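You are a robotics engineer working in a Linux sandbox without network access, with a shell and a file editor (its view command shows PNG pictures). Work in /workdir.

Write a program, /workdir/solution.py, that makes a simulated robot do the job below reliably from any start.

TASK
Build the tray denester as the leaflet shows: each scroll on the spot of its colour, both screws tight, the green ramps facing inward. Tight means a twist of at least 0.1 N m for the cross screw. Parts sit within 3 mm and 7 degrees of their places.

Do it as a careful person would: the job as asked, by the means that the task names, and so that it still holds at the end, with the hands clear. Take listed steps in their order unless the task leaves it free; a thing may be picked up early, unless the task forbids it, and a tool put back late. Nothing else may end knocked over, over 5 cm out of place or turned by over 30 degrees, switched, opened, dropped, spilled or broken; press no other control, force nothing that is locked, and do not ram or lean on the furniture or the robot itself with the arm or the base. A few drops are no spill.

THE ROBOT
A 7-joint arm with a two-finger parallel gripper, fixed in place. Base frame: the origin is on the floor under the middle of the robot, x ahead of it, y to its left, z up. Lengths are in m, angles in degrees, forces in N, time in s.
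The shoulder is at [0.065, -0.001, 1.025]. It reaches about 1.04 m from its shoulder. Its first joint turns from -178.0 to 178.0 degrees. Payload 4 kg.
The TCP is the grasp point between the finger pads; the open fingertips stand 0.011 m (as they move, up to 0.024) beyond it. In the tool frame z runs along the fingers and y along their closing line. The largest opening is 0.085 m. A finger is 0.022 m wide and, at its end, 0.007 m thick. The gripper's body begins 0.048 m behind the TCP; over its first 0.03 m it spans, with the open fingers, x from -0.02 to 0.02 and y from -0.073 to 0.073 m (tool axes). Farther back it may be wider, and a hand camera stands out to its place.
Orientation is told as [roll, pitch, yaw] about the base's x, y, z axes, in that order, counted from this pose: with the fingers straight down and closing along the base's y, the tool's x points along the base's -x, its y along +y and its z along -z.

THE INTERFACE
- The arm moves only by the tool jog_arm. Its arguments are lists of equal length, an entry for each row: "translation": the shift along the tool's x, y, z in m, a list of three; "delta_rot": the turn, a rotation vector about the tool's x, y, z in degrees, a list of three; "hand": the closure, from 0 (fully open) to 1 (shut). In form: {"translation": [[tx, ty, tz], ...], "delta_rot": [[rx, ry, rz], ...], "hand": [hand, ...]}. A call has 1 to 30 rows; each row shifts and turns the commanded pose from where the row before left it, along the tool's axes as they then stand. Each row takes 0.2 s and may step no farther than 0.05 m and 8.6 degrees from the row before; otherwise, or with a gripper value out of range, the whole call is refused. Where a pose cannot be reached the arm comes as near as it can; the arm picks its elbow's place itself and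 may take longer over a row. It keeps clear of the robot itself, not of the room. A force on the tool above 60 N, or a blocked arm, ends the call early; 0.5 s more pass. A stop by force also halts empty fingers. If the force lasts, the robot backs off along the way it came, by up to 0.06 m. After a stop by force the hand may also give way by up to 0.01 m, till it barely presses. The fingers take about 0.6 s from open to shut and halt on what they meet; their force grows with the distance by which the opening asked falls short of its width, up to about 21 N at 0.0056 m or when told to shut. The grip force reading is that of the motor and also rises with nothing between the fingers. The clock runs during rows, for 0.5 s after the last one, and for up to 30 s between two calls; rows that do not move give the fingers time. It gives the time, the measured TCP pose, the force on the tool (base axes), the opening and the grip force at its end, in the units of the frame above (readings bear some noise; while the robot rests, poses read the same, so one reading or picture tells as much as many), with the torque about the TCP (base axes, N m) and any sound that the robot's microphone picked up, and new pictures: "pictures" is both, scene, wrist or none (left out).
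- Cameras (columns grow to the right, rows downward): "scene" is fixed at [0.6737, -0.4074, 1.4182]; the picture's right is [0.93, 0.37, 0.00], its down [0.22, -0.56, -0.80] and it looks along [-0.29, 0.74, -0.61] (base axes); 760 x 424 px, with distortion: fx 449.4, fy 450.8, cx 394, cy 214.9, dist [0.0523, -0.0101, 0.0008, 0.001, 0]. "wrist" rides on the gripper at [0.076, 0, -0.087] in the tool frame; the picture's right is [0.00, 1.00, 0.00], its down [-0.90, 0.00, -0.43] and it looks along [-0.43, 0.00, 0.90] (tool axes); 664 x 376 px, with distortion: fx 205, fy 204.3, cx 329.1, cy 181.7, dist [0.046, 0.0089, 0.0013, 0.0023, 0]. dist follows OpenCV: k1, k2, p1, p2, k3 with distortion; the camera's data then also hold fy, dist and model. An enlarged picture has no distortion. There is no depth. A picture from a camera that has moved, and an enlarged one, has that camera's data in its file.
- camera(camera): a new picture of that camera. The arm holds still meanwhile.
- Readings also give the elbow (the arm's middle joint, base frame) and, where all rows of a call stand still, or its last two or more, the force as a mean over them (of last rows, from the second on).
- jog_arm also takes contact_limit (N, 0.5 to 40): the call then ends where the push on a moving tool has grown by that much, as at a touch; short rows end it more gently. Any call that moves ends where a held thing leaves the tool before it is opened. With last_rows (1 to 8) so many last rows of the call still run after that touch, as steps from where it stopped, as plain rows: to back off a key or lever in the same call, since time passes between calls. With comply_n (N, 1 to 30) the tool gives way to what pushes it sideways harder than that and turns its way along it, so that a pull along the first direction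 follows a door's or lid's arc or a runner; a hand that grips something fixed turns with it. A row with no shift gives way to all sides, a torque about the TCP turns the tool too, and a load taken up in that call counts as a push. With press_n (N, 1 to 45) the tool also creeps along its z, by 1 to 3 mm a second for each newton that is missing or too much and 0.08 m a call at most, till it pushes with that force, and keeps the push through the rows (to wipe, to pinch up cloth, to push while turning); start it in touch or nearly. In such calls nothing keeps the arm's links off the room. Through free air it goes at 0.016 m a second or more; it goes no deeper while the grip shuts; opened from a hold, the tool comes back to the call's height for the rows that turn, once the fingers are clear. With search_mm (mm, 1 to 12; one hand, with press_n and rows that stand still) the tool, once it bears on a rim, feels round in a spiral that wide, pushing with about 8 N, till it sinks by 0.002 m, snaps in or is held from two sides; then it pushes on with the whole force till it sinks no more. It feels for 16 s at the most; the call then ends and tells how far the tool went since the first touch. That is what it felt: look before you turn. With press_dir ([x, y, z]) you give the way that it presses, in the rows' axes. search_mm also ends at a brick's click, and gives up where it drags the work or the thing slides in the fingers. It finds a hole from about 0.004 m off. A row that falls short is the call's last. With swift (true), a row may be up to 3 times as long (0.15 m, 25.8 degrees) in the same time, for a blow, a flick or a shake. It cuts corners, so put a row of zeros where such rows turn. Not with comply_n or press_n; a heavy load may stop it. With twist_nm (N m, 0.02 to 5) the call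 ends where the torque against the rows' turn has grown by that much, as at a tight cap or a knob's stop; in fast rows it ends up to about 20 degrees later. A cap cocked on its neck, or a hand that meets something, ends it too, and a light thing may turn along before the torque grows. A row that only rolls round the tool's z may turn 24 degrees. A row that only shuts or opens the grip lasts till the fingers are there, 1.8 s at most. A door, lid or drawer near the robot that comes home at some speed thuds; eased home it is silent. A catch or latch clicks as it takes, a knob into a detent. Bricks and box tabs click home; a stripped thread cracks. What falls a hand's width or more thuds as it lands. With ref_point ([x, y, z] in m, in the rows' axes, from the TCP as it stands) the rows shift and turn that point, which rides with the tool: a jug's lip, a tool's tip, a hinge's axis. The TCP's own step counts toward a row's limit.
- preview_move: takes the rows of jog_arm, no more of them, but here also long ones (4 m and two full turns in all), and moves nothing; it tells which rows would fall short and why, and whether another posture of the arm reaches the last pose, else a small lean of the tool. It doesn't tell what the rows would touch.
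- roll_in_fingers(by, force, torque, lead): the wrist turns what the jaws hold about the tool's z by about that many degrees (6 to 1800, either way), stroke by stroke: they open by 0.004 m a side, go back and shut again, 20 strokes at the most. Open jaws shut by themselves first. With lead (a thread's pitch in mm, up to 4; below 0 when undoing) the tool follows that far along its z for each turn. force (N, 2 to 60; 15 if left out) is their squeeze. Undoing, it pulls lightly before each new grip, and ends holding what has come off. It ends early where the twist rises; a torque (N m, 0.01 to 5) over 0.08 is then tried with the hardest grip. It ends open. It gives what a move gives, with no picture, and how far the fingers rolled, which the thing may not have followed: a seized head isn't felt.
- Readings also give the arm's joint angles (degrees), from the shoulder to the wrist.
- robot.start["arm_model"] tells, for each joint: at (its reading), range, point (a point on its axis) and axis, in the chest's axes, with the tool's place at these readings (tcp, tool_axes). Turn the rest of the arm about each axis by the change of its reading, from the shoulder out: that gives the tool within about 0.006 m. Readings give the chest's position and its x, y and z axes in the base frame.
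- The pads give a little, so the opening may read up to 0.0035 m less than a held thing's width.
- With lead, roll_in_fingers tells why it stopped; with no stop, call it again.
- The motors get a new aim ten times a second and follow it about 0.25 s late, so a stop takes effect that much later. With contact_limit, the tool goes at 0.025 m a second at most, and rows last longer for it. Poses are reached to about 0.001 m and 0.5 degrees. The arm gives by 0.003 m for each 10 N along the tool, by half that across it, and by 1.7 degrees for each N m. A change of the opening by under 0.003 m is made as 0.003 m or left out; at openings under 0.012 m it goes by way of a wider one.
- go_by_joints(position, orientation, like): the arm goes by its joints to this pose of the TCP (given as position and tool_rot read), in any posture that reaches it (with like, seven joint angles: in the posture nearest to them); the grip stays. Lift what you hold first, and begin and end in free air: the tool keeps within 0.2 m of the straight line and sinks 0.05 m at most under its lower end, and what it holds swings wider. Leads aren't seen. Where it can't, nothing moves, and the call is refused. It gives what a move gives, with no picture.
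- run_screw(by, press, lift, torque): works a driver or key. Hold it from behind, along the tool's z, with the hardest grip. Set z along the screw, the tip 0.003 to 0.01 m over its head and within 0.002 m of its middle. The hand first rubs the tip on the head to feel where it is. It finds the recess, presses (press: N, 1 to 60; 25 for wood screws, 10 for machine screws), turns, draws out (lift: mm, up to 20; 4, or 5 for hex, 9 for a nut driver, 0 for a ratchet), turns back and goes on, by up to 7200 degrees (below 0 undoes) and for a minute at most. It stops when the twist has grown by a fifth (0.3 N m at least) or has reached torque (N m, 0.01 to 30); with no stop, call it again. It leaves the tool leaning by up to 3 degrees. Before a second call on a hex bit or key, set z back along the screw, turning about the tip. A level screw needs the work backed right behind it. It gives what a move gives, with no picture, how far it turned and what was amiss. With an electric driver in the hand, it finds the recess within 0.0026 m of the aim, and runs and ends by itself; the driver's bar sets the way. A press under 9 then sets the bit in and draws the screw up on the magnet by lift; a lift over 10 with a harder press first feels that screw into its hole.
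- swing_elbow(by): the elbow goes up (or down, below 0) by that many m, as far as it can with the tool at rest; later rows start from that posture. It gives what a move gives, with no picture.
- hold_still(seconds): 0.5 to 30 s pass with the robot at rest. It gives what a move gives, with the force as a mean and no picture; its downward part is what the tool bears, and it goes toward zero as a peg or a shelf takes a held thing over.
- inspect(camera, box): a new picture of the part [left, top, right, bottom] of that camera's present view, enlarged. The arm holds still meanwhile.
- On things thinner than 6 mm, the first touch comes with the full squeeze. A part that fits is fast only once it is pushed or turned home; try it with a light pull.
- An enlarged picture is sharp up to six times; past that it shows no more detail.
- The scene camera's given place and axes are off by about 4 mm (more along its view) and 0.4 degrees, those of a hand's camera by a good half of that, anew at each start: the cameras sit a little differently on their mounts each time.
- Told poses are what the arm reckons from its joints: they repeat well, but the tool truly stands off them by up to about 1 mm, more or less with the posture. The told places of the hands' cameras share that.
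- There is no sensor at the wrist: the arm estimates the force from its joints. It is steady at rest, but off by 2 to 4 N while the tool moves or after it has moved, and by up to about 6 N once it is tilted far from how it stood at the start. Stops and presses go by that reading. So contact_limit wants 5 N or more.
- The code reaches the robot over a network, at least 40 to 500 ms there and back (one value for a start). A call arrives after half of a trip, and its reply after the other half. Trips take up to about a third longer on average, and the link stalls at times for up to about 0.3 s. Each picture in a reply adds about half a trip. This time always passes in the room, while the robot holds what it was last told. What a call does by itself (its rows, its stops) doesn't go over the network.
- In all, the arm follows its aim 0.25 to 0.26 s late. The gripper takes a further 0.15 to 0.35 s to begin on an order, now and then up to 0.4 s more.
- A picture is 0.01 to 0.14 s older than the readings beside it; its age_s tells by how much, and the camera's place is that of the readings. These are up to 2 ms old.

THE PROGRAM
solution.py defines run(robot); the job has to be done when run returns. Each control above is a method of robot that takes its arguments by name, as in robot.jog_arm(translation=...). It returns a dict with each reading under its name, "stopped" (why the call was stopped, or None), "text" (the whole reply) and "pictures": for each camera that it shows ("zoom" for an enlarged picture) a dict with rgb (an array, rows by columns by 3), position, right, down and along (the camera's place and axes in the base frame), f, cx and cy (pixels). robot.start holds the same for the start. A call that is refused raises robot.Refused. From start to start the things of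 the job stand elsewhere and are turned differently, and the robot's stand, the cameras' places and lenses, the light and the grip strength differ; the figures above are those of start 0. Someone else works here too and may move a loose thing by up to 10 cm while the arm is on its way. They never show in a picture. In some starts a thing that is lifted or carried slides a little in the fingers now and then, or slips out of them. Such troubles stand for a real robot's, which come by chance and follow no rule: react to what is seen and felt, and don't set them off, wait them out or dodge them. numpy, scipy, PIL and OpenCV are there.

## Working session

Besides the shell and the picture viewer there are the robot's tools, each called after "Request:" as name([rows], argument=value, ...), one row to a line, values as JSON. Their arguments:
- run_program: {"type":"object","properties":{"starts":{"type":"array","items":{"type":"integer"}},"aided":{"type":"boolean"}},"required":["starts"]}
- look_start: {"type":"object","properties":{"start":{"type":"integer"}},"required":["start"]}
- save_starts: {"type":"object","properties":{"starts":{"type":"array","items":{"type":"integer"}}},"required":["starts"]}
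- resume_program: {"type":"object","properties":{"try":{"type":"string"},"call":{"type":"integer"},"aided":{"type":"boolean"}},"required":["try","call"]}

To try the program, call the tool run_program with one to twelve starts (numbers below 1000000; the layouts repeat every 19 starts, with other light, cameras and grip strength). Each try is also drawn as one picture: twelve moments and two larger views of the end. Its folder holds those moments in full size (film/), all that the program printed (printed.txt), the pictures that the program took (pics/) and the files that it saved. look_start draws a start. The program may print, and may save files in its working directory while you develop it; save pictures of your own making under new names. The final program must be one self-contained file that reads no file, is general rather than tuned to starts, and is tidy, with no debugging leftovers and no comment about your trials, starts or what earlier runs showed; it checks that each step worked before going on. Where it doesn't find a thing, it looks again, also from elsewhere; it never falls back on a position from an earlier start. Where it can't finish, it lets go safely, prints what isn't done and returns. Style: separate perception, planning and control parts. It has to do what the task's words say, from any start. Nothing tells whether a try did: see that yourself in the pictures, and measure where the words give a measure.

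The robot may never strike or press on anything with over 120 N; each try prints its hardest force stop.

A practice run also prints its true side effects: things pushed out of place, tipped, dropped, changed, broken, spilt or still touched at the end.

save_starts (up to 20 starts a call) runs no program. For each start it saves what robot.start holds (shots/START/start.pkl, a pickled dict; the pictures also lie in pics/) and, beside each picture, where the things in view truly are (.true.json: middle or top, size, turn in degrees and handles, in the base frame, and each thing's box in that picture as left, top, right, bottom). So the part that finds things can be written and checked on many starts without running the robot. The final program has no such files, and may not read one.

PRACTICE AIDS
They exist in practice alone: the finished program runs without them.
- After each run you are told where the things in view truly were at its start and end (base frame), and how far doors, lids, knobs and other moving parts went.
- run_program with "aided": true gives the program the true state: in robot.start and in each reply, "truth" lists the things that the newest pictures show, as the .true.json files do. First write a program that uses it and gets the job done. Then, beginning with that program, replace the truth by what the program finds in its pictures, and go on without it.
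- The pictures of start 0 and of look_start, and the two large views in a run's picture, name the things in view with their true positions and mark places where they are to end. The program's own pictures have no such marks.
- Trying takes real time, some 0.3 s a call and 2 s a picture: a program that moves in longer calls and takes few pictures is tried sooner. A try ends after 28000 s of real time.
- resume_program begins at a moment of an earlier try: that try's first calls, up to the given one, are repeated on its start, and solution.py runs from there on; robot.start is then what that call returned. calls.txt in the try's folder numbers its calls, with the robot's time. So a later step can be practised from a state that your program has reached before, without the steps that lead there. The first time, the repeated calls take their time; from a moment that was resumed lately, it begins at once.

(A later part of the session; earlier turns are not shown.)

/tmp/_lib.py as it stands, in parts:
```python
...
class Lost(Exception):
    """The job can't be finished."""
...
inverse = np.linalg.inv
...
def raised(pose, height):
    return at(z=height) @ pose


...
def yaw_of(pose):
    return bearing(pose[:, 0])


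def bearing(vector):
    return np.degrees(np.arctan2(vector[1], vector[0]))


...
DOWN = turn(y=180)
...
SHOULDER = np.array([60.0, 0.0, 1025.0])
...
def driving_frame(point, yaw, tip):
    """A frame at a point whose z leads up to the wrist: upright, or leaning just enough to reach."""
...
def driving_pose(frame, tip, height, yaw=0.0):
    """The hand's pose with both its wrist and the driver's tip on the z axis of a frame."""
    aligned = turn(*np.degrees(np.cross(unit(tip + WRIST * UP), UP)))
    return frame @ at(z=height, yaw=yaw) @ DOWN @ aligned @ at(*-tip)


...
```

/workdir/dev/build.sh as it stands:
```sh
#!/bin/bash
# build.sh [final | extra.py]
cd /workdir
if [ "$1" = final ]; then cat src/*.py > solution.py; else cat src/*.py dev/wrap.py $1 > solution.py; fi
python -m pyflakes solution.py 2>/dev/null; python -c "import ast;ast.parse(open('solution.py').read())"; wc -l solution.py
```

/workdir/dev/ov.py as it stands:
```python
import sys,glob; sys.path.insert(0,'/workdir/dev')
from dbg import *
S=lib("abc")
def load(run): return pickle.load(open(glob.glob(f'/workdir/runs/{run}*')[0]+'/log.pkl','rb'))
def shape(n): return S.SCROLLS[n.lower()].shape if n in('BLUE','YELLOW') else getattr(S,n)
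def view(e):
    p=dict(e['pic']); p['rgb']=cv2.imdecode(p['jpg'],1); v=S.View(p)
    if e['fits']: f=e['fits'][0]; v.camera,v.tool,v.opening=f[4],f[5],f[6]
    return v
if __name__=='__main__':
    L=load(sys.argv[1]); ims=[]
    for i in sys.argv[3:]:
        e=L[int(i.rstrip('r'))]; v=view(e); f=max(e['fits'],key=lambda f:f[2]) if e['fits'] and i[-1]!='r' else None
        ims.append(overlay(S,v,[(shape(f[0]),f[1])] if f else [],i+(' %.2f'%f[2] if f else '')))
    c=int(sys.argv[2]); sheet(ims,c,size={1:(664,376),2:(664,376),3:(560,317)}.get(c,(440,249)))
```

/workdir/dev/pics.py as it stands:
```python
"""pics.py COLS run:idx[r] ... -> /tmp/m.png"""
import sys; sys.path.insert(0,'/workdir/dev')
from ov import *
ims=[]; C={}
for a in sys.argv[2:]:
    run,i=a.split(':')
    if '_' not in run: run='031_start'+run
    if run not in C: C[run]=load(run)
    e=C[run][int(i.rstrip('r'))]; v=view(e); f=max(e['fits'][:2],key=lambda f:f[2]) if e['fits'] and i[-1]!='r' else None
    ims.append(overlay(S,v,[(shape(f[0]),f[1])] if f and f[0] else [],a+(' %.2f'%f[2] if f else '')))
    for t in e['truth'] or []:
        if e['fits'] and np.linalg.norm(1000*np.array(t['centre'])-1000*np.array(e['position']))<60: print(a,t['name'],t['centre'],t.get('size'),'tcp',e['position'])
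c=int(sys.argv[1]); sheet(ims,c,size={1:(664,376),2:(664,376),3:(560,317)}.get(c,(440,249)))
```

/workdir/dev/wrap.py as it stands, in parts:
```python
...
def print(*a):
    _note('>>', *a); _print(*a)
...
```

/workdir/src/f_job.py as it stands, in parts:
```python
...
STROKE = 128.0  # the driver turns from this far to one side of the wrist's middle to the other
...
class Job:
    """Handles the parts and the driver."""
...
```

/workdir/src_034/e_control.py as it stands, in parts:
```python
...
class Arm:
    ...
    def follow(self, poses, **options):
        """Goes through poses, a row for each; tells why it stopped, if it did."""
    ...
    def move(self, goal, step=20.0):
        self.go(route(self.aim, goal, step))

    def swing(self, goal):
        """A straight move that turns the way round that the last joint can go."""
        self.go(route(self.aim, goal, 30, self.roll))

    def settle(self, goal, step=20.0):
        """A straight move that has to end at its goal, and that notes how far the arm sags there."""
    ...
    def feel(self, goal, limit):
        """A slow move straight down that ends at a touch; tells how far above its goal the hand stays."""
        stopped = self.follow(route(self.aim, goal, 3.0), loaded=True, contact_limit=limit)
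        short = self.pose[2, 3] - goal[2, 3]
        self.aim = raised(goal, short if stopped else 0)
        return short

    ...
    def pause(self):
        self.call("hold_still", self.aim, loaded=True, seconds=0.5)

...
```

```bash
cd /workdir; cat > dev/x_tq.py <<'EOF'

# ---- dev: torque experiment
def _drive(self, foot, tip):
    arm = self.arm
    frame = driving_frame(foot, bearing(foot - SHOULDER) - 180, tip)
    arm.swing(driving_pose(frame, tip, 12, STROKE))
    arm.settle(driving_pose(frame, tip, 12, STROKE))
    pressing = arm.feel(driving_pose(frame, tip, -4, STROKE), 6) - 9
    arm.follow([driving_pose(frame, tip, pressing, STROKE)], loaded=True)
    stopped = arm.follow([driving_pose(frame, tip, pressing - (STROKE - yaw) / 360, yaw)
                          for yaw in np.linspace(STROKE, -STROKE, 31)[1:]], loaded=True, twist_nm=0.3)
    tight = False
    if stopped:
        yaw = yaw_of(inverse(frame) @ arm.pose @ DOWN); seq = []; fz = []
        for more in list(range(0, 61, 6)):
            if yaw - more < -160: break
            arm.follow([driving_pose(frame, tip, pressing - 0.7, yaw - more)], loaded=True)
            arm.pause(); seq.append(arm.reading["wrist_torque"][2]); fz.append(arm.reading['force'][2]); last = more
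        back = []
        for less in (2, 4, 6, 8, 10, 12):
            arm.follow([driving_pose(frame, tip, pressing - 0.7, yaw - last + less)], loaded=True)
            arm.pause(); back.append(arm.reading["wrist_torque"][2])
        arm.move(raised(arm.aim, 12 - pressing), 3); free = []
        for more in (0, 6, 12, 18):
            arm.follow([driving_pose(frame, tip, 12, yaw - more)], loaded=True)
            arm.pause(); free.append(arm.reading["wrist_torque"][2])
        tight = np.mean(seq[-4:]) - np.mean(free) > 0.2
        print('yaw %.0f' % yaw, seq, 'back', back, 'free', free, 'Fz', fz[0], fz[-1], tight)
        return tight
    arm.move(raised(arm.aim, 12 - pressing), 3)
    return tight
Job.drive = _drive
_ts = Job.tighten_screws
def _t(self):
    _ts(self); raise Lost('enough')
Job.tighten_screws = _t
EOF
dev/build.sh "dev/x_trace.py dev/x_tq.py"
```

```text
2446 solution.py
```

Request:
run_program(starts=[68,76,77,78,79,80], aided=true)

```text
start 68: the program ran to its end; ended at 1761 s after 577 calls; force stops 0; side effects: none; picture: runs/035_start68/film.png
truly, at the start (base frame, m): blue scroll middle [0.133, 0.593, 0.784], turned -52.0 degrees; blue scroll middle [0.255, 0.436, 0.784], turned -52.0 degrees; yellow scroll middle [0.174, 0.541, 0.784], turned -52.0 degrees; yellow scroll middle [0.214, 0.488, 0.784], turned -52.0 degrees; guide rod middle [0.188, 0.636, 0.813], turned -52.0 degrees; guide rod middle [0.229, 0.583, 0.813], turned -52.0 degrees; guide rod middle [0.269, 0.531, 0.813], turned -52.0 degrees; guide rod middle [0.31, 0.479, 0.813], turned -52.0 degrees; bearing bar middle [0.611, 0.135, 0.772], turned -49.0 degrees; end guide middle [0.726, 0.111, 0.795], turned -49.0 degrees; bearing bar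 middle [0.703, 0.031, 0.772], turned -49.0 degrees; end guide middle [0.772, 0.058, 0.795], turned -49.0 degrees; top frame middle [0.484, 0.714, 0.757], turned -14.0 degrees; cross screw middle [0.643, 0.204, 0.771], turned -49.0 degrees; cross screw middle [0.68, 0.163, 0.771], turned -49.0 degrees; parts board middle [0.683, 0.106, 0.758], turned -49.0 degrees
truly, at the end (base frame, m): blue scroll middle [0.453, 0.383, 0.794], turned -45.0 degrees; blue scroll middle [0.6, 0.416, 0.794], turned -49.0 degrees; yellow scroll middle [0.509, 0.326, 0.794], turned -45.0 degrees; yellow scroll middle [0.545, 0.474, 0.795], turned -45.0 degrees; guide rod middle [0.188, 0.636, 0.813], turned -52.0 degrees; guide rod middle [0.229, 0.583, 0.813], turned -52.0 degrees; guide rod middle [0.269, 0.531, 0.813], turned -52.0 degrees; guide rod middle [0.31, 0.479, 0.813], turned -52.0 degrees; bearing bar middle [0.573, 0.445, 0.81], turned -47.0 degrees; end guide middle [0.723, 0.109, 0.795], turned -47.0 degrees; bearing bar middle [0.481, 0.354, 0.81], turned -46.0 degrees; end guide middle [0.771, 0.058, 0.795], turned -47.0 degrees; top frame middle [0.484, 0.714, 0.757], turned -14.0 degrees; cross screw middle [0.572, 0.445, 0.809], turned 16.0 degrees; cross screw middle [0.482, 0.354, 0.812], turned 162.0 degrees; cross screwdriver middle [0.59, 0.263, 0.753], turned -131.0 degrees
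The driver: the robot refused a move: row 1 steps farther than a row can; nothing moved.
The driver: a move was cut short: stopped in row 20: the force on the tool changed by as much as was asked; the commanded pose now lies on the row's line, as far along as the tool got.
The driver: a move was cut short: stopped in row 3: the force on the tool changed by as much as was asked; the commanded pose now lies on the row's line, as far along as the tool got.
The driver: the fingers didn't close on it.
The driver: the robot refused a move: row 1 steps farther than a row can; nothing moved.
The driver: a move was cut short: stopped in row 18: the force on the tool changed by as much as was asked; the commanded pose now lies on the row's line, as far along as the tool got.
The driver: a move was cut short: stopped in row 3: the force on the tool changed by as much as was asked; the commanded pose now lies on the row's line, as far along as the tool got.
The driver: it has slipped from the fingers.
Not finished: the driver gave too much trouble. Not in place: end guide, end guide, guide rod, guide rod, guide rod, guide rod, top frame. Screws not tight: 2.
real 1981 s, robot 1761 s, placed 8, pictures 141

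start 76: the program ran to its end; ended at 1451 s after 636 calls; force stops 0; side effects: none; picture: runs/035_start76/film.png
truly, at the start (base frame, m): blue scroll middle [0.107, 0.606, 0.784], turned -45.0 degrees; blue scroll middle [0.248, 0.467, 0.784], turned -45.0 degrees; yellow scroll middle [0.154, 0.56, 0.784], turned -45.0 degrees; yellow scroll middle [0.201, 0.513, 0.784], turned -45.0 degrees; guide rod middle [0.156, 0.656, 0.813], turned -45.0 degrees; guide rod middle [0.203, 0.61, 0.813], turned -45.0 degrees; guide rod middle [0.25, 0.563, 0.813], turned -45.0 degrees; guide rod middle [0.297, 0.517, 0.813], turned -45.0 degrees; bearing bar middle [0.547, 0.17, 0.772], turned -51.0 degrees; end guide middle [0.66, 0.141, 0.795], turned -51.0 degrees; bearing bar middle [0.634, 0.063, 0.772], turned -51.0 degrees; end guide middle [0.704, 0.087, 0.795], turned -51.0 degrees; top frame middle [0.32, 0.682, 0.757], turned -53.0 degrees
truly, at the end (base frame, m): blue scroll middle [0.417, 0.418, 0.794], turned -45.0 degrees; blue scroll middle [0.565, 0.452, 0.794], turned -45.0 degrees; yellow scroll middle [0.474, 0.362, 0.794], turned -45.0 degrees; yellow scroll middle [0.509, 0.509, 0.794], turned -45.0 degrees; guide rod middle [0.156, 0.656, 0.813], turned -45.0 degrees; guide rod middle [0.203, 0.61, 0.813], turned -45.0 degrees; guide rod middle [0.25, 0.563, 0.813], turned -45.0 degrees; guide rod middle [0.297, 0.517, 0.813], turned -45.0 degrees; bearing bar middle [0.537, 0.481, 0.81], turned 133.0 degrees; end guide middle [0.66, 0.142, 0.795], turned -51.0 degrees; bearing bar middle [0.446, 0.39, 0.81], turned 135.0 degrees; end guide middle [0.704, 0.087, 0.795], turned -51.0 degrees; top frame middle [0.32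, 0.682, 0.757], turned -53.0 degrees; cross screwdriver middle [0.742, 0.265, 0.753], turned 105.0 degrees; parts board middle [0.617, 0.139, 0.758], turned -51.0 degrees
The driver: the robot refused a move: row 1 steps farther than a row can; nothing moved.
The driver: the robot refused a move: row 1 steps farther than a row can; nothing moved.
The driver: the robot refused a move: row 1 steps farther than a row can; nothing moved.
The driver: the robot refused a move: row 1 steps farther than a row can; nothing moved.
The driver: it has slipped from the fingers.
The driver: it can't go back to its holder as it is held.
Not finished: the driver gave too much trouble. Not in place: end guide, end guide, guide rod, guide rod, guide rod, guide rod, top frame. Screws not tight: 2.
real 1789 s, robot 1451 s, placed 8, pictures 124

start 77: the program ran to its end; ended at 1726 s after 595 calls; force stops 0; side effects: none; picture: runs/035_start77/film.png
truly, at the start (base frame, m): blue scroll middle [0.486, 0.501, 0.784], turned -86.0 degrees; blue scroll middle [0.499, 0.304, 0.784], turned -86.0 degrees; yellow scroll middle [0.49, 0.435, 0.784], turned -86.0 degrees; yellow scroll middle [0.494, 0.37, 0.784], turned -86.0 degrees; guide rod middle [0.556, 0.506, 0.813], turned -86.0 degrees; guide rod middle [0.56, 0.44, 0.813], turned -86.0 degrees; guide rod middle [0.564, 0.374, 0.813], turned -86.0 degrees; guide rod middle [0.569, 0.308, 0.813], turned -86.0 degrees; bearing bar middle [0.523, -0.224, 0.772], turned -87.0 degrees; end guide middle [0.597, -0.314, 0.795], turned -87.0 degrees; bearing bar middle [0.53, -0.362, 0.772], turned -87.0 degrees; end guide middle [0.601, -0.384, 0.795], turned -87.0 degrees; top frame middle [0.753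, 0.371, 0.757], turned -105.0 degrees; cross screw middle [0.591, -0.19, 0.771], turned -87.0 degrees; cross screw middle [0.594, -0.245, 0.771], turned -87.0 degrees; parts board middle [0.527, 0.405, 0.75], turned -86.0 degrees
truly, at the end (base frame, m): blue scroll middle [0.591, 0.101, 0.794], turned -90.0 degrees; blue scroll middle [0.718, 0.021, 0.794], turned -90.0 degrees; yellow scroll middle [0.591, 0.021, 0.794], turned -90.0 degrees; yellow scroll middle [0.72, 0.101, 0.795], turned -90.0 degrees; guide rod middle [0.556, 0.506, 0.813], turned -86.0 degrees; guide rod middle [0.564, 0.374, 0.813], turned -86.0 degrees; guide rod middle [0.569, 0.308, 0.813], turned -86.0 degrees; bearing bar middle [0.719, 0.061, 0.81], turned 88.0 degrees; end guide middle [0.597, -0.314, 0.795], turned -87.0 degrees; bearing bar middle [0.59, 0.061, 0.81], turned 90.0 degrees; end guide middle [0.601, -0.384, 0.795], turned -87.0 degrees; top frame middle [0.753, 0.371, 0.757], turned -105.0 degrees; cross screw middle [0.719, 0.06, 0.809], turned 26.0 degrees; cross screw middle [0.591, 0.06, 0.812], turned 126.0 degrees; cross screwdriver middle [0.796, 0.086, 0.753], turned -79.0 degrees; leaflet middle [0.92, 0.01, 0.873], turned -91.0 degrees
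The driver: it has slipped from the fingers.
The driver: the robot refused a move: row 1 steps farther than a row can; nothing moved.
The driver: the robot refused a move: row 1 steps farther than a row can; nothing moved.
The driver: it has slipped from the fingers.
The driver: it can't go back to its holder as it is held.
The driver: it can't go back to its holder as it is held.
The driver: it has slipped from the fingers.
Not finished: the driver gave too much trouble. Not in place: end guide, end guide, guide rod, guide rod, guide rod, guide rod, top frame. Screws not tight: 2.
real 1943 s, robot 1726 s, placed 8, pictures 135

start 78: the program ran to its end; ended at 1672 s after 669 calls; force stops 0; side effects: none; picture: runs/035_start78/film.png
truly, at the start (base frame, m): blue scroll middle [0.027, 0.59, 0.784], turned -44.0 degrees; blue scroll middle [0.169, 0.452, 0.784], turned -44.0 degrees; yellow scroll middle [0.074, 0.544, 0.784], turned -44.0 degrees; yellow scroll middle [0.121, 0.498, 0.784], turned -44.0 degrees; guide rod middle [0.075, 0.64, 0.813], turned -44.0 degrees; guide rod middle [0.123, 0.594, 0.813], turned -44.0 degrees; guide rod middle [0.17, 0.548, 0.813], turned -44.0 degrees; guide rod middle [0.217, 0.502, 0.813], turned -44.0 degrees; bearing bar middle [0.496, 0.123, 0.772], turned -44.0 degrees; end guide middle [0.612, 0.108, 0.795], turned -44.0 degrees; bearing bar middle [0.594, 0.027, 0.772], turned -44.0 degrees; end guide middle [0.662, 0.059, 0.795], turned -44.0 degrees; top frame middle [0.317, 0.626, 0.757], turned -50.0 degrees; parts board middle [0.122, 0.546, 0.75], turned -44.0 degrees
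truly, at the end (base frame, m): blue scroll middle [0.382, 0.383, 0.794], turned -45.0 degrees; blue scroll middle [0.529, 0.416, 0.795], turned -45.0 degrees; yellow scroll middle [0.439, 0.326, 0.794], turned -45.0 degrees; yellow scroll middle [0.473, 0.473, 0.794], turned -45.0 degrees; guide rod middle [0.075, 0.64, 0.813], turned -44.0 degrees; guide rod middle [0.123, 0.594, 0.813], turned -44.0 degrees; guide rod middle [0.17, 0.548, 0.813], turned -44.0 degrees; guide rod middle [0.217, 0.502, 0.813], turned -44.0 degrees; bearing bar middle [0.501, 0.445, 0.81], turned 133.0 degrees; end guide middle [0.612, 0.108, 0.795], turned -44.0 degrees; bearing bar middle [0.41, 0.354, 0.81], turned 135.0 degrees; end guide middle [0.662, 0.059, 0.795], turned -44.0 degrees; top frame middle [0.317, 0.626, 0.757], turned -50.0 degrees; cross screw middle [0.501, 0.445, 0.809], turned 123.0 degrees; cross screwdriver middle [0.394, 0.459, 0.801], turned -50.0 degrees; hoop rest middle [0.317, 0.626, 0.746], turned -50.0 degrees
The driver: its tip doesn't show where it should.
The driver: the robot refused a move: row 1 steps farther than a row can; nothing moved.
The driver: the robot refused a move: row 1 steps farther than a row can; nothing moved.
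The driver: the robot refused a move: row 1 steps farther than a row can; nothing moved.
The driver: the robot refused a move: row 1 steps farther than a row can; nothing moved.
The driver: it has slipped from the fingers.
Not finished: the driver gave too much trouble. Not in place: end guide, end guide, guide rod, guide rod, guide rod, guide rod, top frame. Screws not tight: 2.
real 2103 s, robot 1671 s, placed 8, pictures 130

start 79: the program ran to its end; ended at 1909 s after 690 calls; force stops 0; side effects: none; picture: runs/035_start79/film.png
truly, at the start (base frame, m): blue scroll middle [0.047, 0.47, 0.784], turned -53.0 degrees; blue scroll middle [0.166, 0.312, 0.784], turned -53.0 degrees; yellow scroll middle [0.086, 0.417, 0.784], turned -53.0 degrees; yellow scroll middle [0.126, 0.365, 0.784], turned -53.0 degrees; guide rod middle [0.102, 0.512, 0.813], turned -53.0 degrees; guide rod middle [0.142, 0.46, 0.813], turned -53.0 degrees; guide rod middle [0.182, 0.407, 0.813], turned -53.0 degrees; guide rod middle [0.222, 0.354, 0.813], turned -53.0 degrees; bearing bar middle [0.486, 0.045, 0.772], turned -56.0 degrees; end guide middle [0.596, 0.006, 0.795], turned -56.0 degrees; bearing bar middle [0.563, -0.07, 0.772], turned -56.0 degrees; end guide middle [0.635, -0.052, 0.795], turned -56.0 degrees; top frame middle [0.265, 0.581, 0.757], turned -17.0 degrees; cross screw middle [0.527, 0.11, 0.771], turned -56.0 degrees; cross screw middle [0.557, 0.064, 0.771], turned -56.0 degrees; parts board middle [0.134, 0.412, 0.75], turned -53.0 degrees
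truly, at the end (base frame, m): blue scroll middle [0.347, 0.277, 0.794], turned -45.0 degrees; blue scroll middle [0.494, 0.31, 0.794], turned -41.0 degrees; yellow scroll middle [0.404, 0.22, 0.794], turned -43.0 degrees; yellow scroll middle [0.438, 0.367, 0.794], turned -45.0 degrees; guide rod middle [0.102, 0.512, 0.813], turned -53.0 degrees; guide rod middle [0.142, 0.46, 0.813], turned -53.0 degrees; guide rod middle [0.182, 0.407, 0.813], turned -53.0 degrees; guide rod middle [0.222, 0.354, 0.813], turned -53.0 degrees; bearing bar middle [0.466, 0.339, 0.81], turned -48.0 degrees; end guide middle [0.592, 0.002, 0.795], turned -53.0 degrees; bearing bar middle [0.376, 0.248, 0.81], turned -44.0 degrees; end guide middle [0.634, -0.055, 0.795], turned -53.0 degrees; top frame middle [0.265, 0.581, 0.757], turned -17.0 degrees; cross screw middle [0.466, 0.339, 0.809], turned 59.0 degrees; cross screw middle [0.375, 0.248, 0.812], turned 144.0 degrees; cross screwdriver middle [0.458, 0.362, 0.916], turned -48.0 degrees
The blue scroll: it isn't where it was.
The driver: the robot refused a move: row 1 steps farther than a row can; nothing moved.
The driver: the robot refused a move: row 1 steps farther than a row can; nothing moved.
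The driver: it has slipped from the fingers.
The driver: it can't go back to its holder as it is held.
The driver: it can't go back to its holder as it is held.
The driver: it has slipped from the fingers.
The driver: it can't go back to its holder as it is held.
Not finished: the driver gave too much trouble. Not in place: end guide, end guide, guide rod, guide rod, guide rod, guide rod, top frame. Screws not tight: 2.
real 2288 s, robot 1909 s, placed 8, pictures 168

start 80: the program ran to its end; ended at 1517 s after 592 calls; force stops 0; side effects: none; picture: runs/035_start80/film.png
truly, at the start (base frame, m): blue scroll middle [0.039, 0.559, 0.784], turned -45.0 degrees; blue scroll middle [0.178, 0.418, 0.784], turned -45.0 degrees; yellow scroll middle [0.086, 0.512, 0.784], turned -45.0 degrees; yellow scroll middle [0.132, 0.465, 0.784], turned -45.0 degrees; guide rod middle [0.089, 0.608, 0.813], turned -45.0 degrees; guide rod middle [0.135, 0.561, 0.813], turned -45.0 degrees; guide rod middle [0.182, 0.514, 0.813], turned -45.0 degrees; guide rod middle [0.228, 0.467, 0.813], turned -45.0 degrees; bearing bar middle [0.492, 0.113, 0.772], turned -57.0 degrees; end guide middle [0.602, 0.073, 0.795], turned -57.0 degrees; bearing bar middle [0.568, -0.003, 0.772], turned -57.0 degrees; end guide middle [0.641, 0.014, 0.795], turned -57.0 degrees; top frame middle [0.286, 0.59, 0.757], turned -44.0 degrees; cross screw middle [0.534, 0.177, 0.771], turned -57.0 degrees; cross screw middle [0.564, 0.131, 0.771], turned -57.0 degrees; parts board middle [0.134, 0.513, 0.75], turned -45.0 degrees
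truly, at the end (base frame, m): blue scroll middle [0.347, 0.347, 0.794], turned -45.0 degrees; blue scroll middle [0.494, 0.381, 0.794], turned -45.0 degrees; yellow scroll middle [0.404, 0.291, 0.794], turned -45.0 degrees; yellow scroll middle [0.438, 0.438, 0.794], turned -45.0 degrees; guide rod middle [0.089, 0.608, 0.813], turned -45.0 degrees; guide rod middle [0.135, 0.561, 0.813], turned -45.0 degrees; guide rod middle [0.182, 0.514, 0.813], turned -45.0 degrees; guide rod middle [0.228, 0.467, 0.813], turned -45.0 degrees; bearing bar middle [0.466, 0.409, 0.81], turned 133.0 degrees; end guide middle [0.602, 0.073, 0.795], turned -57.0 degrees; bearing bar middle [0.375, 0.319, 0.81], turned 135.0 degrees; end guide middle [0.641, 0.014, 0.795], turned -57.0 degrees; top frame middle [0.288, 0.594, 0.757], turned -42.0 degrees; cross screwdriver middle [0.698, 0.271, 0.755], turned 123.0 degrees; parts board middle [0.559, 0.074, 0.758], turned -57.0 degrees; leaflet middle [0.656, 0.571, 0.873], turned -31.0 degrees
The driver: the robot refused a move: row 1 steps farther than a row can; nothing moved.
The driver: the robot refused a move: row 1 steps farther than a row can; nothing moved.
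The driver: it has slipped from the fingers.
The driver: it can't go back to its holder as it is held.
The driver: the robot refused a move: row 1 steps farther than a row can; nothing moved.
The driver: it has slipped from the fingers.
The driver: it can't go back to its holder as it is held.
Not finished: the driver gave too much trouble. Not in place: end guide, end guide, guide rod, guide rod, guide rod, guide rod, top frame. Screws not tight: 2.
real 1776 s, robot 1516 s, placed 8, pictures 126
```

```bash
cd /workdir; python - <<'EOF'
import glob,numpy as np
for f in sorted(glob.glob('/workdir/runs/035*/log.txt')):
    seq=[]
    for l in open(f):
        if l.startswith('   Tz'): seq.append(float(l.split()[1]))
        elif 'SOUND' in l: print('   SOUND',l[:30],l.split('SOUND')[1][:60].strip())
        elif ('feel<' in l or '>>' in l):
            if len(seq)>3: print(f.split('/')[-2][-2:],' '.join('%.2f'%x for x in seq[:-6]),'|',' '.join('%.2f'%x for x in seq[-6:]))
            seq=[]
EOF
```

```text
68 -0.04 0.44 0.34 0.43 0.45 0.62 | -0.03 -0.02 -0.08 -0.08 -0.03 -0.44
68 0.06 0.79 1.00 1.07 1.21 1.19 1.32 1.53 1.50 1.32 1.70 | 0.87 0.09 0.02 -0.02 -0.03 -0.03
76 0.00 0.06 0.18 0.29 0.50 0.46 0.38 0.52 0.55 0.63 | -0.06 -0.01 -0.09 -0.17 0.01 -0.14
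76 -0.03 0.23 0.58 0.58 0.66 0.49 0.27 0.65 0.58 0.54 0.46 | 0.09 0.11 0.03 -0.10 -0.16 -0.54
76 0.01 0.48 0.43 0.32 0.67 0.55 0.55 0.45 0.43 0.41 0.47 | 0.05 0.07 -0.08 -0.07 -0.05 -0.35
76 -0.03 -0.02 0.82 0.69 0.53 0.50 0.25 0.57 0.59 0.59 0.55 | 0.06 0.01 -0.01 -0.07 -0.07 -0.64
77 0.10 0.14 0.37 0.43 0.43 0.35 0.56 0.63 0.72 | 0.14 0.12 0.08 -0.02 0.08 -0.14
77 0.08 0.50 0.57 0.59 0.57 0.51 0.49 0.71 0.53 0.38 0.55 | 0.09 0.08 0.00 0.05 -0.05 -0.55
77 -0.07 0.08 0.32 | 0.22 0.64 0.75 0.63 0.74 0.59
78 -0.11 0.17 0.23 0.29 0.36 0.43 0.49 0.57 0.52 0.37 0.37 | -0.13 -0.09 -0.07 -0.05 -0.01 -0.39
78 -0.09 0.02 0.68 0.61 0.51 0.48 0.27 0.42 0.47 0.37 0.38 | -0.08 -0.10 -0.04 0.01 -0.07 -0.53
78 -0.02 0.27 0.27 0.27 0.68 0.71 0.65 0.55 0.42 0.36 0.30 | -0.07 -0.09 -0.18 -0.08 -0.07 -0.53
78 -0.10 -0.02 0.44 0.48 0.42 0.40 0.29 0.47 0.37 0.29 0.25 | -0.09 -0.10 -0.06 -0.02 -0.11 -0.64
79 0.13 0.57 0.70 0.79 0.75 0.78 0.85 0.93 | 0.25 0.29 0.31 0.16 0.20 -0.06
79 0.40 0.63 0.86 0.80 0.80 0.61 0.58 0.78 0.78 0.73 0.70 | 0.27 0.23 0.30 0.14 0.20 -0.46
79  | 0.38 0.65 1.04 0.91 0.96
79  | 0.28 0.23 1.07 0.96 0.91
80 -0.07 0.12 0.54 0.47 0.49 0.58 0.65 0.59 0.65 0.52 0.41 | -0.11 -0.12 -0.22 -0.23 -0.19 -0.67
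80 0.00 0.36 0.63 0.49 0.52 0.41 0.27 0.73 0.47 0.46 0.34 | -0.16 -0.18 -0.08 -0.16 -0.21 -0.68
80 -0.11 -0.02 0.49 0.46 0.49 0.44 0.21 0.43 0.44 0.39 0.24 | -0.31 -0.22 -0.19 -0.11 -0.05 -0.62
```

```bash
cd /workdir; for s in 68 77; do echo "#### $s"; awk '/PART 15/,0' runs/035_start$s/log.txt | grep -v Tz | grep -E '>>|swing_driver|held|look_at|PLAN|REC|STOP.*bring|bring.*STOP|release|recover' | sed 's/stopped in row/row/; s/the force on the tool changed.*//' | cut -c1-170 | head -75; done
```

```text
#### 68
   fit look_at DRIVER pic 76 sup 0.67 d [-0.1, 0.9, 0.1, -0.0, -0.0, -0.8] at [689.6, 272.5, 746.5]
   held bring driver pic 77 sup 0.63 d [0.0, 0.7, 0.1, 0.0, 0.0, -0.4] at [688.9, 271.3, 754.7]
   held bring driver pic 78 sup 0.66 d [0.1, 0.5, -0.1, 0.0, 0.0, -0.7] at [611.1, 337.9, 796.9]
   held bring driver pic 79 sup 0.69 d [0.1, 0.5, -0.2, 0.0, 0.0, -0.7] at [511.4, 269.7, 918.8]
238 t687 swing_elbow lift_elbow<bring<swing_driver [506.2, 419.3, 957.1] [0.3, 73.7, -44.7] w34.0 F [-0.1, -0.4, 0.2] j [-40, 40, -29, 96, 109]   
242 t699  swing_driver<use_driver [563.9, 363.1, 942.4] [-0.3, 0.0, -44.7] w31.6 F [0.6, -1.5, 0.1] j [-13, 51, 10, 80, 94]   
   fit look_at_tip BIT pic 80 sup 0.86 d [4.8, 0.8, -0.0, 0.0, -0.0, -0.0] at [589.1, 429.4, 828.5]
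   fit look_at_tip BIT pic 81 sup 0.93 d [0.9, -0.0, 0.0, 0.0, -0.0, -0.0] at [585.6, 430.9, 814.7]
   fit look_at_tip BIT pic 82 sup 0.82 d [0.4, -0.1, 0.0, 0.0, -0.0, -0.0] at [583.5, 430.5, 829.6]
   fit look_at_tip BIT pic 83 sup 0.95 d [-0.7, 0.0, 0.0, 0.0, -0.0, -0.0] at [583.4, 431.1, 814.7]
>> The driver: the robot refused a move: row 1 steps farther than a row can; nothing moved.
326 t892  swing_driver<use_driver [446.0, 479.7, 940.9] [0.0, 39.7, -45.1] w32.0 F [2.6, -2.7, 2.2] j [-24, 57, -20, 76, 102]   
327 t896  swing_driver<use_driver [427.8, 496.5, 911.9] [0.1, 76.1, -44.6] w32.0 F [-2.9, 0.6, 0.2] j [-36, 55, -37, 81, 118]   
   held bring driver pic 84 sup 0.32 d [-0.0, -0.0, 0.1, 0.0, -0.0, -0.1] at [492.2, 433.1, 834.7]
   held bring driver pic 85 sup 0.31 d [-0.0, -0.2, 0.3, 0.0, -0.0, 0.0] at [535.1, 328.2, 818.0]
332 t920  go<bring [593.6, 345.6, 836.0] [-25.3, -4.6, -134.0] w32.0 F [-0.6, -0.1, 0.0] j [0, 33, -22, 92, 24] STOP row 20: 
>> The driver: a move was cut short: row 20: 
   held bring driver pic 86 sup 0.29 d [0.2, -0.4, 0.2, 0.0, -0.0, -0.4] at [505.2, 219.7, 903.9]
336 t926  go<bring [593.4, 344.2, 837.3] [-24.3, -6.2, -135.7] w32.0 F [-0.9, -3.2, 1.8] j [1, 32, -21, 93, 21] STOP row 3: 
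>> The driver: a move was cut short: row 3: 
338 t929  feel<recover [593.4, 344.3, 837.2] [-24.4, -6.2, -135.6] w32.0 F [-2.2, -2.1, 3.2] j [1, 32, -21, 93, 21] STOP row 3: 
339 t930  open_to<recover [593.4, 345.5, 837.1] [-24.4, -6.2, -135.6] w45.2 F [-0.5, -0.9, 1.5] j [1, 32, -21, 93, 21]   
   REC driver pic 89 r140 0.76 [566, 271, 780] ax[0.11, 0.91, 0.39] off4 ; 0.75 [566, 271, 781] ax[0.11, 0.92, 0.38] off3
   REC driver pic 92 r62 0.75 [566, 271, 781] ax[0.11, 0.91, 0.4] off3 ; 0.74 [566, 271, 781] ax[0.11, 0.92, 0.39] off3
   PLAN driver home w32/45 lean46 base-rel [176, -137, -29, -30, -62, -46]
>> The driver: the fingers didn't close on it.
   REC driver pic 97 r140 0.76 [566, 272, 781] ax[0.12, 0.92, 0.38] off3 ; 0.75 [566, 272, 780] ax[0.12, 0.92, 0.38] off4
   REC driver pic 100 r62 0.75 [566, 271, 781] ax[0.12, 0.91, 0.39] off3 ; 0.74 [566, 271, 781] ax[0.12, 0.92, 0.39] off3
   PLAN driver home w32/45 lean45 base-rel [175, -137, -29, -31, -62, -46]
   held bring driver pic 103 sup 0.61 d [-0.5, -0.1, -0.4, -0.0, -0.0, -0.2] at [554.0, 178.5, 749.5]
   held bring driver pic 104 sup 0.78 d [-0.4, -0.1, -0.3, -0.0, -0.0, -0.3] at [638.7, 166.5, 839.2]
402 t1208  open_to<release [793.1, 165.2, 773.4] [-6.7, -25.9, -44.2] w41.2 F [1.7, -0.6, 0.9] j [3, 23, 24, 76, 105]   
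   REC driver pic 107 r140 0.81 [759, 199, 750] ax[0.69, -0.72, 0.04] off5 ; 0.79 [760, 199, 751] ax[0.69, -0.72, 0.08] off4
   REC driver pic 110 r62 0.79 [759, 199, 751] ax[0.69, -0.72, 0.04] off4 ; 0.79 [760, 199, 751] ax[0.69, -0.72, 0.09] off4
   fit look_at DRIVER pic 113 sup 0.70 d [-0.4, 1.0, 0.5, -0.0, -0.0, -1.3] at [690.7, 273.6, 747.0]
   held bring driver pic 114 sup 0.65 d [0.2, -0.4, -0.7, 0.0, -0.0, -0.7] at [689.7, 272.7, 756.0]
   held bring driver pic 115 sup 0.68 d [0.2, -0.6, -1.0, 0.0, 0.0, -0.8] at [611.5, 338.6, 797.8]
   held bring driver pic 116 sup 0.76 d [0.2, -0.7, -1.0, 0.0, 0.0, -0.9] at [511.4, 267.3, 918.8]
438 t1359 swing_elbow lift_elbow<bring<swing_driver [505.7, 419.5, 956.4] [0.3, 73.6, -44.4] w32.8 F [0.0, 0.8, -0.7] j [-8, 40, -56, 105, 118]   
442 t1370  swing_driver<use_driver [563.2, 362.3, 941.2] [0.1, -0.3, -44.9] w31.6 F [1.1, -1.1, 0.4] j [22, 53, -16, 80, 108]   
   fit look_at_tip BIT pic 117 sup 0.91 d [2.4, 1.3, -0.0, 0.0, 0.0, 0.0] at [586.2, 431.6, 829.3]
   fit look_at_tip BIT pic 118 sup 0.96 d [1.9, -0.0, 0.0, 0.0, -0.0, -0.0] at [586.3, 430.3, 814.7]
>> The driver: the robot refused a move: row 1 steps farther than a row can; nothing moved.
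495 t1443  swing_driver<use_driver [445.9, 477.8, 939.2] [0.3, 40.2, -44.5] w32.0 F [1.2, -3.4, 1.2] j [2, 58, -41, 82, 113]   
496 t1447  swing_driver<use_driver [428.1, 495.3, 909.5] [0.5, 76.5, -44.4] w32.0 F [-1.2, 0.9, 1.1] j [-12, 56, -57, 90, 127]   
   held bring driver pic 119 sup 0.33 d [0.6, -1.5, -0.2, 0.0, 0.0, -0.6] at [492.3, 433.5, 835.4]
   held bring driver pic 120 sup 0.37 d [0.6, -1.7, -0.3, 0.0, 0.0, -0.3] at [536.3, 327.6, 819.9]
501 t1469  go<bring [569.2, 365.3, 836.5] [-30.7, 1.2, -125.3] w32.0 F [-1.3, -0.7, 1.3] j [17, 39, -41, 93, 41] STOP row 18: 
>> The driver: a move was cut short: row 18: 
   held bring driver pic 121 sup 0.34 d [-0.5, 0.1, 18.8, -0.3, -4.3, 0.5] at [500.8, 228.9, 879.6]
505 t1475  go<bring [570.9, 362.0, 838.2] [-29.1, -2.0, -128.1] w32.0 F [-1.5, -1.8, 1.0] j [18, 37, -40, 95, 35] STOP row 3: 
>> The driver: a move was cut short: row 3: 
507 t1478  feel<recover [571.7, 361.1, 838.1] [-29.2, -1.6, -128.0] w32.0 F [-1.0, -1.3, 2.2] j [18, 38, -40, 94, 36] STOP row 3: 
508 t1480  open_to<recover [571.6, 361.1, 838.2] [-29.2, -1.6, -128.5] w45.2 F [-1.1, -0.4, 1.2] j [18, 38, -40, 94, 36]   
   REC driver pic 124 r140 0.70 [536, 322, 780] ax[0.4, 0.92, 0.01] off4 ; 0.69 [536, 322, 781] ax[0.41, 0.91, 0.01] off4
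   REC driver pic 127 r62 0.71 [535, 323, 779] ax[0.4, 0.91, -0.01] off5 ; 0.70 [536, 322, 779] ax[0.4, 0.91, -0.0] off5
   PLAN driver home w32/38 lean13 base-rel [97, -143, 10, -54, -78, -53]
   held bring driver pic 130 sup 0.65 d [0.7, 1.6, -2.8, -0.1, 0.0, 0.5] at [522.4, 226.5, 818.4]
543 t1627  open_to<release [805.2, 143.6, 774.6] [-11.8, -4.8, 136.0] w42.4 F [1.0, -1.7, 2.6] j [2, 18, -14, 77, -48]   
   REC driver pic 133 r140 0.82 [762, 203, 752] ax[0.7, -0.71, 0.06] off3 ; 0.81 [762, 203, 753] ax[0.7, -0.71, 0.06] off3
   REC driver pic 136 r62 0.80 [762, 203, 752] ax[0.7, -0.71, 0.07] off3 ; 0.79 [762, 203, 753] ax[0.71, -0.71, 0.06] off3
   fit look_at DRIVER pic 139 sup 0.71 d [-0.2, 0.1, -0.1, 0.0, 0.0, 0.3] at [690.9, 274.4, 744.7]
   held bring driver pic 140 sup 0.71 d [-0.2, 0.5, -0.2, -0.0, -0.0, 0.5] at [691.6, 274.6, 752.0]
>> The driver: it has slipped from the fingers.
573 t1758  feel<recover [637.2, 315.9, 801.5] [-27.6, 1.2, -129.8] w0.0 F [-0.2, -0.2, 1.5] j [-10, 23, -14, 94, 31] STOP row 12: the held thing left the tool; the comman
574 t1759  open_to<recover [637.1, 315.9, 801.4] [-27.6, 1.2, -129.8] w12.8 F [-0.3, -0.2, 1.2] j [-10, 23, -14, 94, 31]   
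>> Not finished: the driver gave too much trouble. Not in place: end guide, end guide, guide rod, guide rod, guide rod, guide rod, top frame. Screws not tight: 2.
#### 77
   fit look_at DRIVER pic 73 sup 0.67 d [-1.0, -0.0, -0.2, -0.0, 0.1, 0.1] at [775.2, -181.3, 746.1]
   held bring driver pic 74 sup 0.68 d [0.2, 0.1, -0.7, 0.0, 0.0, 0.4] at [776.4, -181.6, 755.8]
228 t674  go<bring [690.3, -21.8, 846.2] [-36.2, 21.9, -153.9] w22.0 F [-0.8, -0.1, -0.3] j [-22, 49, -19, 78, 55] STOP row 17: the held thing left the tool; the commande
>> The driver: it has slipped from the fingers.
   REC driver pic 77 r140 0.73 [636, -33, 796] ax[0.73, 0.61, 0.32] off4 ; 0.71 [637, -33, 796] ax[0.73, 0.61, 0.31] off4
   REC driver pic 80 r62 0.73 [636, -33, 796] ax[0.73, 0.61, 0.32] off3 ; 0.72 [637, -33, 796] ax[0.72, 0.61, 0.32] off3
   PLAN driver home w32/45 lean18 base-rel [155, -92, -7, -31, -66, -43]
   held bring driver pic 83 sup 0.68 d [0.6, -0.4, -0.8, -0.0, 0.0, -0.1] at [563.2, -94.5, 771.9]
260 t815  open_to<release [704.1, -317.8, 767.2] [-6.0, 2.4, 63.3] w42.4 F [-1.8, 2.0, 1.3] j [30, 42, -28, 67, -79]   
   REC driver pic 86 r140 0.81 [730, -273, 750] ax[-0.45, -0.89, 0.04] off5 ; 0.81 [730, -272, 751] ax[-0.44, -0.89, 0.07] off4
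   REC driver pic 89 r62 0.80 [730, -272, 753] ax[-0.45, -0.89, 0.06] off3 ; 0.79 [731, -272, 753] ax[-0.45, -0.89, 0.07] off3
   fit look_at DRIVER pic 92 sup 0.60 d [-0.4, -0.8, -0.0, -0.0, 0.2, 0.3] at [775.5, -181.2, 746.3]
   held bring driver pic 93 sup 0.68 d [0.5, -0.2, -0.5, -0.0, 0.0, -0.1] at [774.7, -181.9, 755.3]
   held bring driver pic 94 sup 0.66 d [0.5, -0.3, -0.7, -0.0, 0.0, -0.2] at [617.4, -40.6, 799.5]
294 t964 swing_elbow lift_elbow<bring<swing_driver [653.9, 78.5, 969.0] [0.0, 57.6, -90.0] w33.6 F [-1.1, 1.4, -0.5] j [-11, 62, -45, 84, 117]   
298 t974  swing_driver<use_driver [654.6, 7.6, 938.5] [0.1, -0.4, -90.2] w31.6 F [0.1, 1.1, -0.5] j [13, 61, -9, 75, 94]   
   fit look_at_tip BIT pic 95 sup 0.94 d [-0.3, 0.0, -0.0, 0.0, 0.0, 0.0] at [718.3, 42.1, 829.1]
   fit look_at_tip BIT pic 96 sup 0.95 d [1.4, -0.0, 0.0, 0.0, -0.0, -0.0] at [717.9, 40.1, 815.0]
   fit look_at_tip BIT pic 97 sup 0.84 d [1.8, 0.0, 0.0, 0.0, -0.0, -0.0] at [719.5, 39.8, 830.9]
   fit look_at_tip BIT pic 98 sup 0.98 d [-2.0, 0.1, 0.0, 0.0, -0.0, -0.0] at [718.1, 44.2, 815.0]
>> The driver: the robot refused a move: row 1 steps farther than a row can; nothing moved.
390 t1167  swing_driver<use_driver [654.9, 175.6, 914.2] [-0.5, 60.1, -90.4] w31.6 F [-2.0, 0.1, -2.9] j [-16, 69, -49, 71, 120]   
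   held bring driver pic 99 sup 0.42 d [1.4, 0.3, -2.3, -0.0, -4.3, 0.4] at [653.7, 97.6, 842.8]
   held bring driver pic 100 sup 0.52 d [1.5, -0.3, -2.5, -0.0, 6.6, -0.3] at [693.7, 3.3, 798.6]
399 t1209  open_to<release [705.2, -317.8, 764.5] [-2.9, 1.3, 63.4] w42.8 F [-0.1, 0.6, 0.7] j [20, 33, -19, 73, -84]   
   fit look_at DRIVER pic 101 sup 0.55 d [-1.4, 2.9, -0.2, -0.0, 0.1, -1.1] at [775.1, -181.7, 746.1]
   fit look_at DRIVER pic 103 sup 0.58 d [-0.2, 1.8, 0.4, -0.0, -0.2, -1.1] at [776.6, -181.2, 747.5]
   held bring driver pic 104 sup 0.67 d [1.2, -0.1, -0.3, -0.0, 0.0, -0.4] at [774.8, -182.0, 756.5]
   held bring driver pic 105 sup 0.74 d [1.5, -0.2, -0.3, -0.0, 3.3, -0.3] at [618.1, -33.0, 796.2]
417 t1264 swing_elbow lift_elbow<bring<swing_driver [654.5, 77.7, 970.7] [0.2, 58.0, -90.0] w32.1 F [-1.7, 0.6, -1.2] j [-18, 62, -41, 82, 115]   
421 t1274  swing_driver<use_driver [654.2, 7.0, 939.2] [0.0, -0.1, -90.1] w31.6 F [0.4, 1.0, 1.0] j [6, 61, -4, 75, 92]   
   fit look_at_tip BIT pic 106 sup 0.94 d [-0.6, 0.5, -0.0, 0.0, -0.0, 0.0] at [719.2, 42.4, 829.5]
   fit look_at_tip BIT pic 107 sup 0.98 d [1.7, -0.0, 0.0, 0.0, 0.0, -0.0] at [717.8, 39.7, 815.0]
>> The driver: the robot refused a move: row 1 steps farther than a row can; nothing moved.
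474 t1346  swing_driver<use_driver [653.9, 177.6, 918.8] [0.2, 60.2, -89.9] w29.3 F [-2.3, 2.9, -2.3] j [-24, 70, -42, 68, 117]   
   held bring driver pic 108 sup 0.37 d [-2.8, -1.1, -1.0, -0.0, -0.0, -0.0] at [653.2, 105.1, 832.4]
   held bring driver pic 109 sup 0.50 d [-0.4, -0.9, -1.3, -0.0, -8.3, 0.4] at [689.8, -30.6, 817.5]
483 t1390  open_to<release [703.5, -322.5, 767.9] [-3.1, 11.9, 63.2] w41.6 F [0.5, 1.5, 2.6] j [17, 32, -5, 73, -92]   
   fit look_at DRIVER pic 110 sup 0.48 d [0.8, 0.6, 0.2, 0.0, -0.0, 0.1] at [775.3, -179.4, 746.8]
   REC driver pic 113 r140 0.82 [729, -270, 752] ax[-0.45, -0.89, 0.05] off4 ; 0.82 [729, -270, 751] ax[-0.45, -0.89, 0.06] off5
   REC driver pic 116 r62 0.83 [729, -270, 752] ax[-0.45, -0.89, 0.05] off5 ; 0.83 [729, -270, 751] ax[-0.45, -0.89, 0.04] off5
   fit look_at DRIVER pic 119 sup 0.54 d [1.0, -0.4, -0.2, 0.0, 0.3, 0.1] at [774.8, -178.4, 745.7]
   held bring driver pic 120 sup 0.56 d [-1.3, -0.4, -0.1, -0.0, -0.0, 0.0] at [776.0, -177.8, 753.2]
   held bring driver pic 121 sup 0.63 d [-1.5, -0.3, -0.0, -0.0, -0.0, -0.0] at [614.7, -39.9, 798.7]
518 t1545 swing_elbow lift_elbow<bring<swing_driver [654.0, 79.1, 968.7] [-0.1, 57.6, -90.1] w29.5 F [-0.2, -1.1, -0.9] j [-8, 62, -47, 85, 118]   
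522 t1555  swing_driver<use_driver [654.4, 7.2, 937.2] [0.1, -0.5, -90.2] w29.3 F [-0.8, 0.6, 1.1] j [16, 62, -11, 75, 96]   
   fit look_at_tip BIT pic 122 sup 0.90 d [0.4, -0.1, 0.0, -0.0, -0.0, -0.0] at [718.6, 40.5, 828.5]
   fit look_at_tip BIT pic 123 sup 0.99 d [0.7, -0.0, -0.0, 0.0, -0.0, -0.0] at [718.5, 41.1, 815.0]
>> The driver: it has slipped from the fingers.
>> The driver: it can't go back to its holder as it is held.
>> The driver: it can't go back to its holder as it is held.
559 t1602  feel<recover [719.1, 60.6, 982.6] [0.0, 0.1, -108.0] w33.6 F [-1.7, 0.5, 2.1] j [14, 28, -12, 96, 70] STOP row 7: 
560 t1603  open_to<recover [719.2, 60.6, 982.6] [0.0, 0.1, -108.0] w46.8 F [-2.0, 0.5, 2.2] j [14, 28, -12, 96, 70]   
   REC driver pic 126 r140 0.74 [788, 146, 748] ax[-0.23, 0.97, 0.1] off7 ; 0.72 [788, 145, 750] ax[-0.22, 0.97, 0.08] off5
   REC driver pic 129 r62 0.76 [788, 145, 751] ax[-0.24, 0.97, 0.06] off4 ; 0.73 [788, 145, 751] ax[-0.23, 0.97, 0.09] off4
   fit look_at DRIVER pic 132 sup 0.64 d [0.6, -0.0, -0.1, 0.0, 0.2, -0.3] at [811.7, 45.9, 744.9]
   held bring driver pic 133 sup 0.61 d [1.2, 0.3, -2.5, -0.0, 0.8, 0.2] at [810.1, 46.8, 751.2]
   held bring driver pic 134 sup 0.64 d [0.2, -0.1, -0.1, -0.0, 0.0, -0.2] at [794.3, -1.1, 766.4]
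591 t1723  go<bring [763.6, 106.5, 842.1] [14.7, 23.4, -79.0] w0.0 F [-0.9, 2.7, -0.6] j [5, 54, -35, 61, 116] STOP row 3: the held thing left the tool; the commanded pos
>> The driver: it has slipped from the fingers.
>> Not finished: the driver gave too much trouble. Not in place: end guide, end guide, guide rod, guide rod, guide rod, guide rod, top frame. Screws not tight: 2.
```

```bash
cd /workdir; python dev/pics.py 3 035_start68:79 035_start68:84 035_start68:85 035_start68:86 035_start68:120 035_start68:121; grep -h -A12 "swing_driver<use_driver" runs/034_start*/log.txt | grep "held bring driver" | awk '{print $7}' | tr '\n' ' '; grep -n -B3 -A8 "^332 " runs/035_start68/log.txt | cut -c1-200
```

```text
035_start68:79 cross screwdriver [0.579, 0.333, 0.876] [0.204, 0.034, 0.031] tcp [0.6172, 0.3643, 0.8664]
035_start68:84 cross screwdriver [0.441, 0.484, 0.926] [0.204, 0.034, 0.031] tcp [0.428, 0.4963, 0.9739]
035_start68:85 cross screwdriver [0.519, 0.437, 0.857] [0.204, 0.034, 0.031] tcp [0.5217, 0.4791, 0.8855]
035_start68:86 cross screwdriver [0.563, 0.308, 0.853] [0.204, 0.034, 0.031] tcp [0.5941, 0.3456, 0.8435]
035_start68:120 cross screwdriver [0.521, 0.436, 0.861] [0.204, 0.034, 0.031] tcp [0.5213, 0.4767, 0.8855]
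035_start68:121 cross screwdriver [0.546, 0.324, 0.85] [0.204, 0.034, 0.031] tcp [0.5697, 0.3651, 0.8426]
0.66 0.65 0.27 0.49 0.46 0.53 0.68 0.32 0.38 0.38 0.39 0.35 0.39 0.42 0.39 0.61 0.69 0.30 0.33 0.45 0.43 0.20 0.36 347-   held bring driver pic 84 sup 0.32 d [-0.0, -0.0, 0.1, 0.0, -0.0, -0.1] at [492.2, 433.1, 834.7]
348-330 t909  go<bring [521.7, 479.1, 885.5] [-41.7, 39.0, -98.4] w32.0 F [-2.1, 1.0, 0.7] j [-21, 27, -30, 95, 69]   
349-   held bring driver pic 85 sup 0.31 d [-0.0, -0.2, 0.3, 0.0, -0.0, 0.0] at [535.1, 328.2, 818.0]
350:332 t920  go<bring [593.6, 345.6, 836.0] [-25.3, -4.6, -134.0] w32.0 F [-0.6, -0.1, 0.0] j [0, 33, -22, 92, 24] STOP stopped in row 20: the force on the tool changed by as much as was asked; the c
351->> The driver: a move was cut short: stopped in row 20: the force on the tool changed by as much as was asked; the commanded pose now lies on the row's line, as far along as the tool got.
352-   Tz 0.28
353-334 t922  go<move [594.1, 345.6, 843.5] [-25.4, -4.5, -134.0] w32.0 F [0.9, -1.5, 0.3] j [0, 33, -22, 93, 24]   
354-   held bring driver pic 86 sup 0.29 d [0.2, -0.4, 0.2, 0.0, -0.0, -0.4] at [505.2, 219.7, 903.9]
355-336 t926  go<bring [593.4, 344.2, 837.3] [-24.3, -6.2, -135.7] w32.0 F [-0.9, -3.2, 1.8] j [1, 32, -21, 93, 21] STOP stopped in row 3: the force on the tool changed by as much as was asked; the co
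356->> The driver: a move was cut short: stopped in row 3: the force on the tool changed by as much as was asked; the commanded pose now lies on the row's line, as far along as the tool got.
357-   Tz 0.26
358-338 t929  feel<recover [593.4, 344.3, 837.2] [-24.4, -6.2, -135.6] w32.0 F [-2.2, -2.1, 3.2] j [1, 32, -21, 93, 21] STOP stopped in row 3: the force on the tool changed by as much as was asked; th
```

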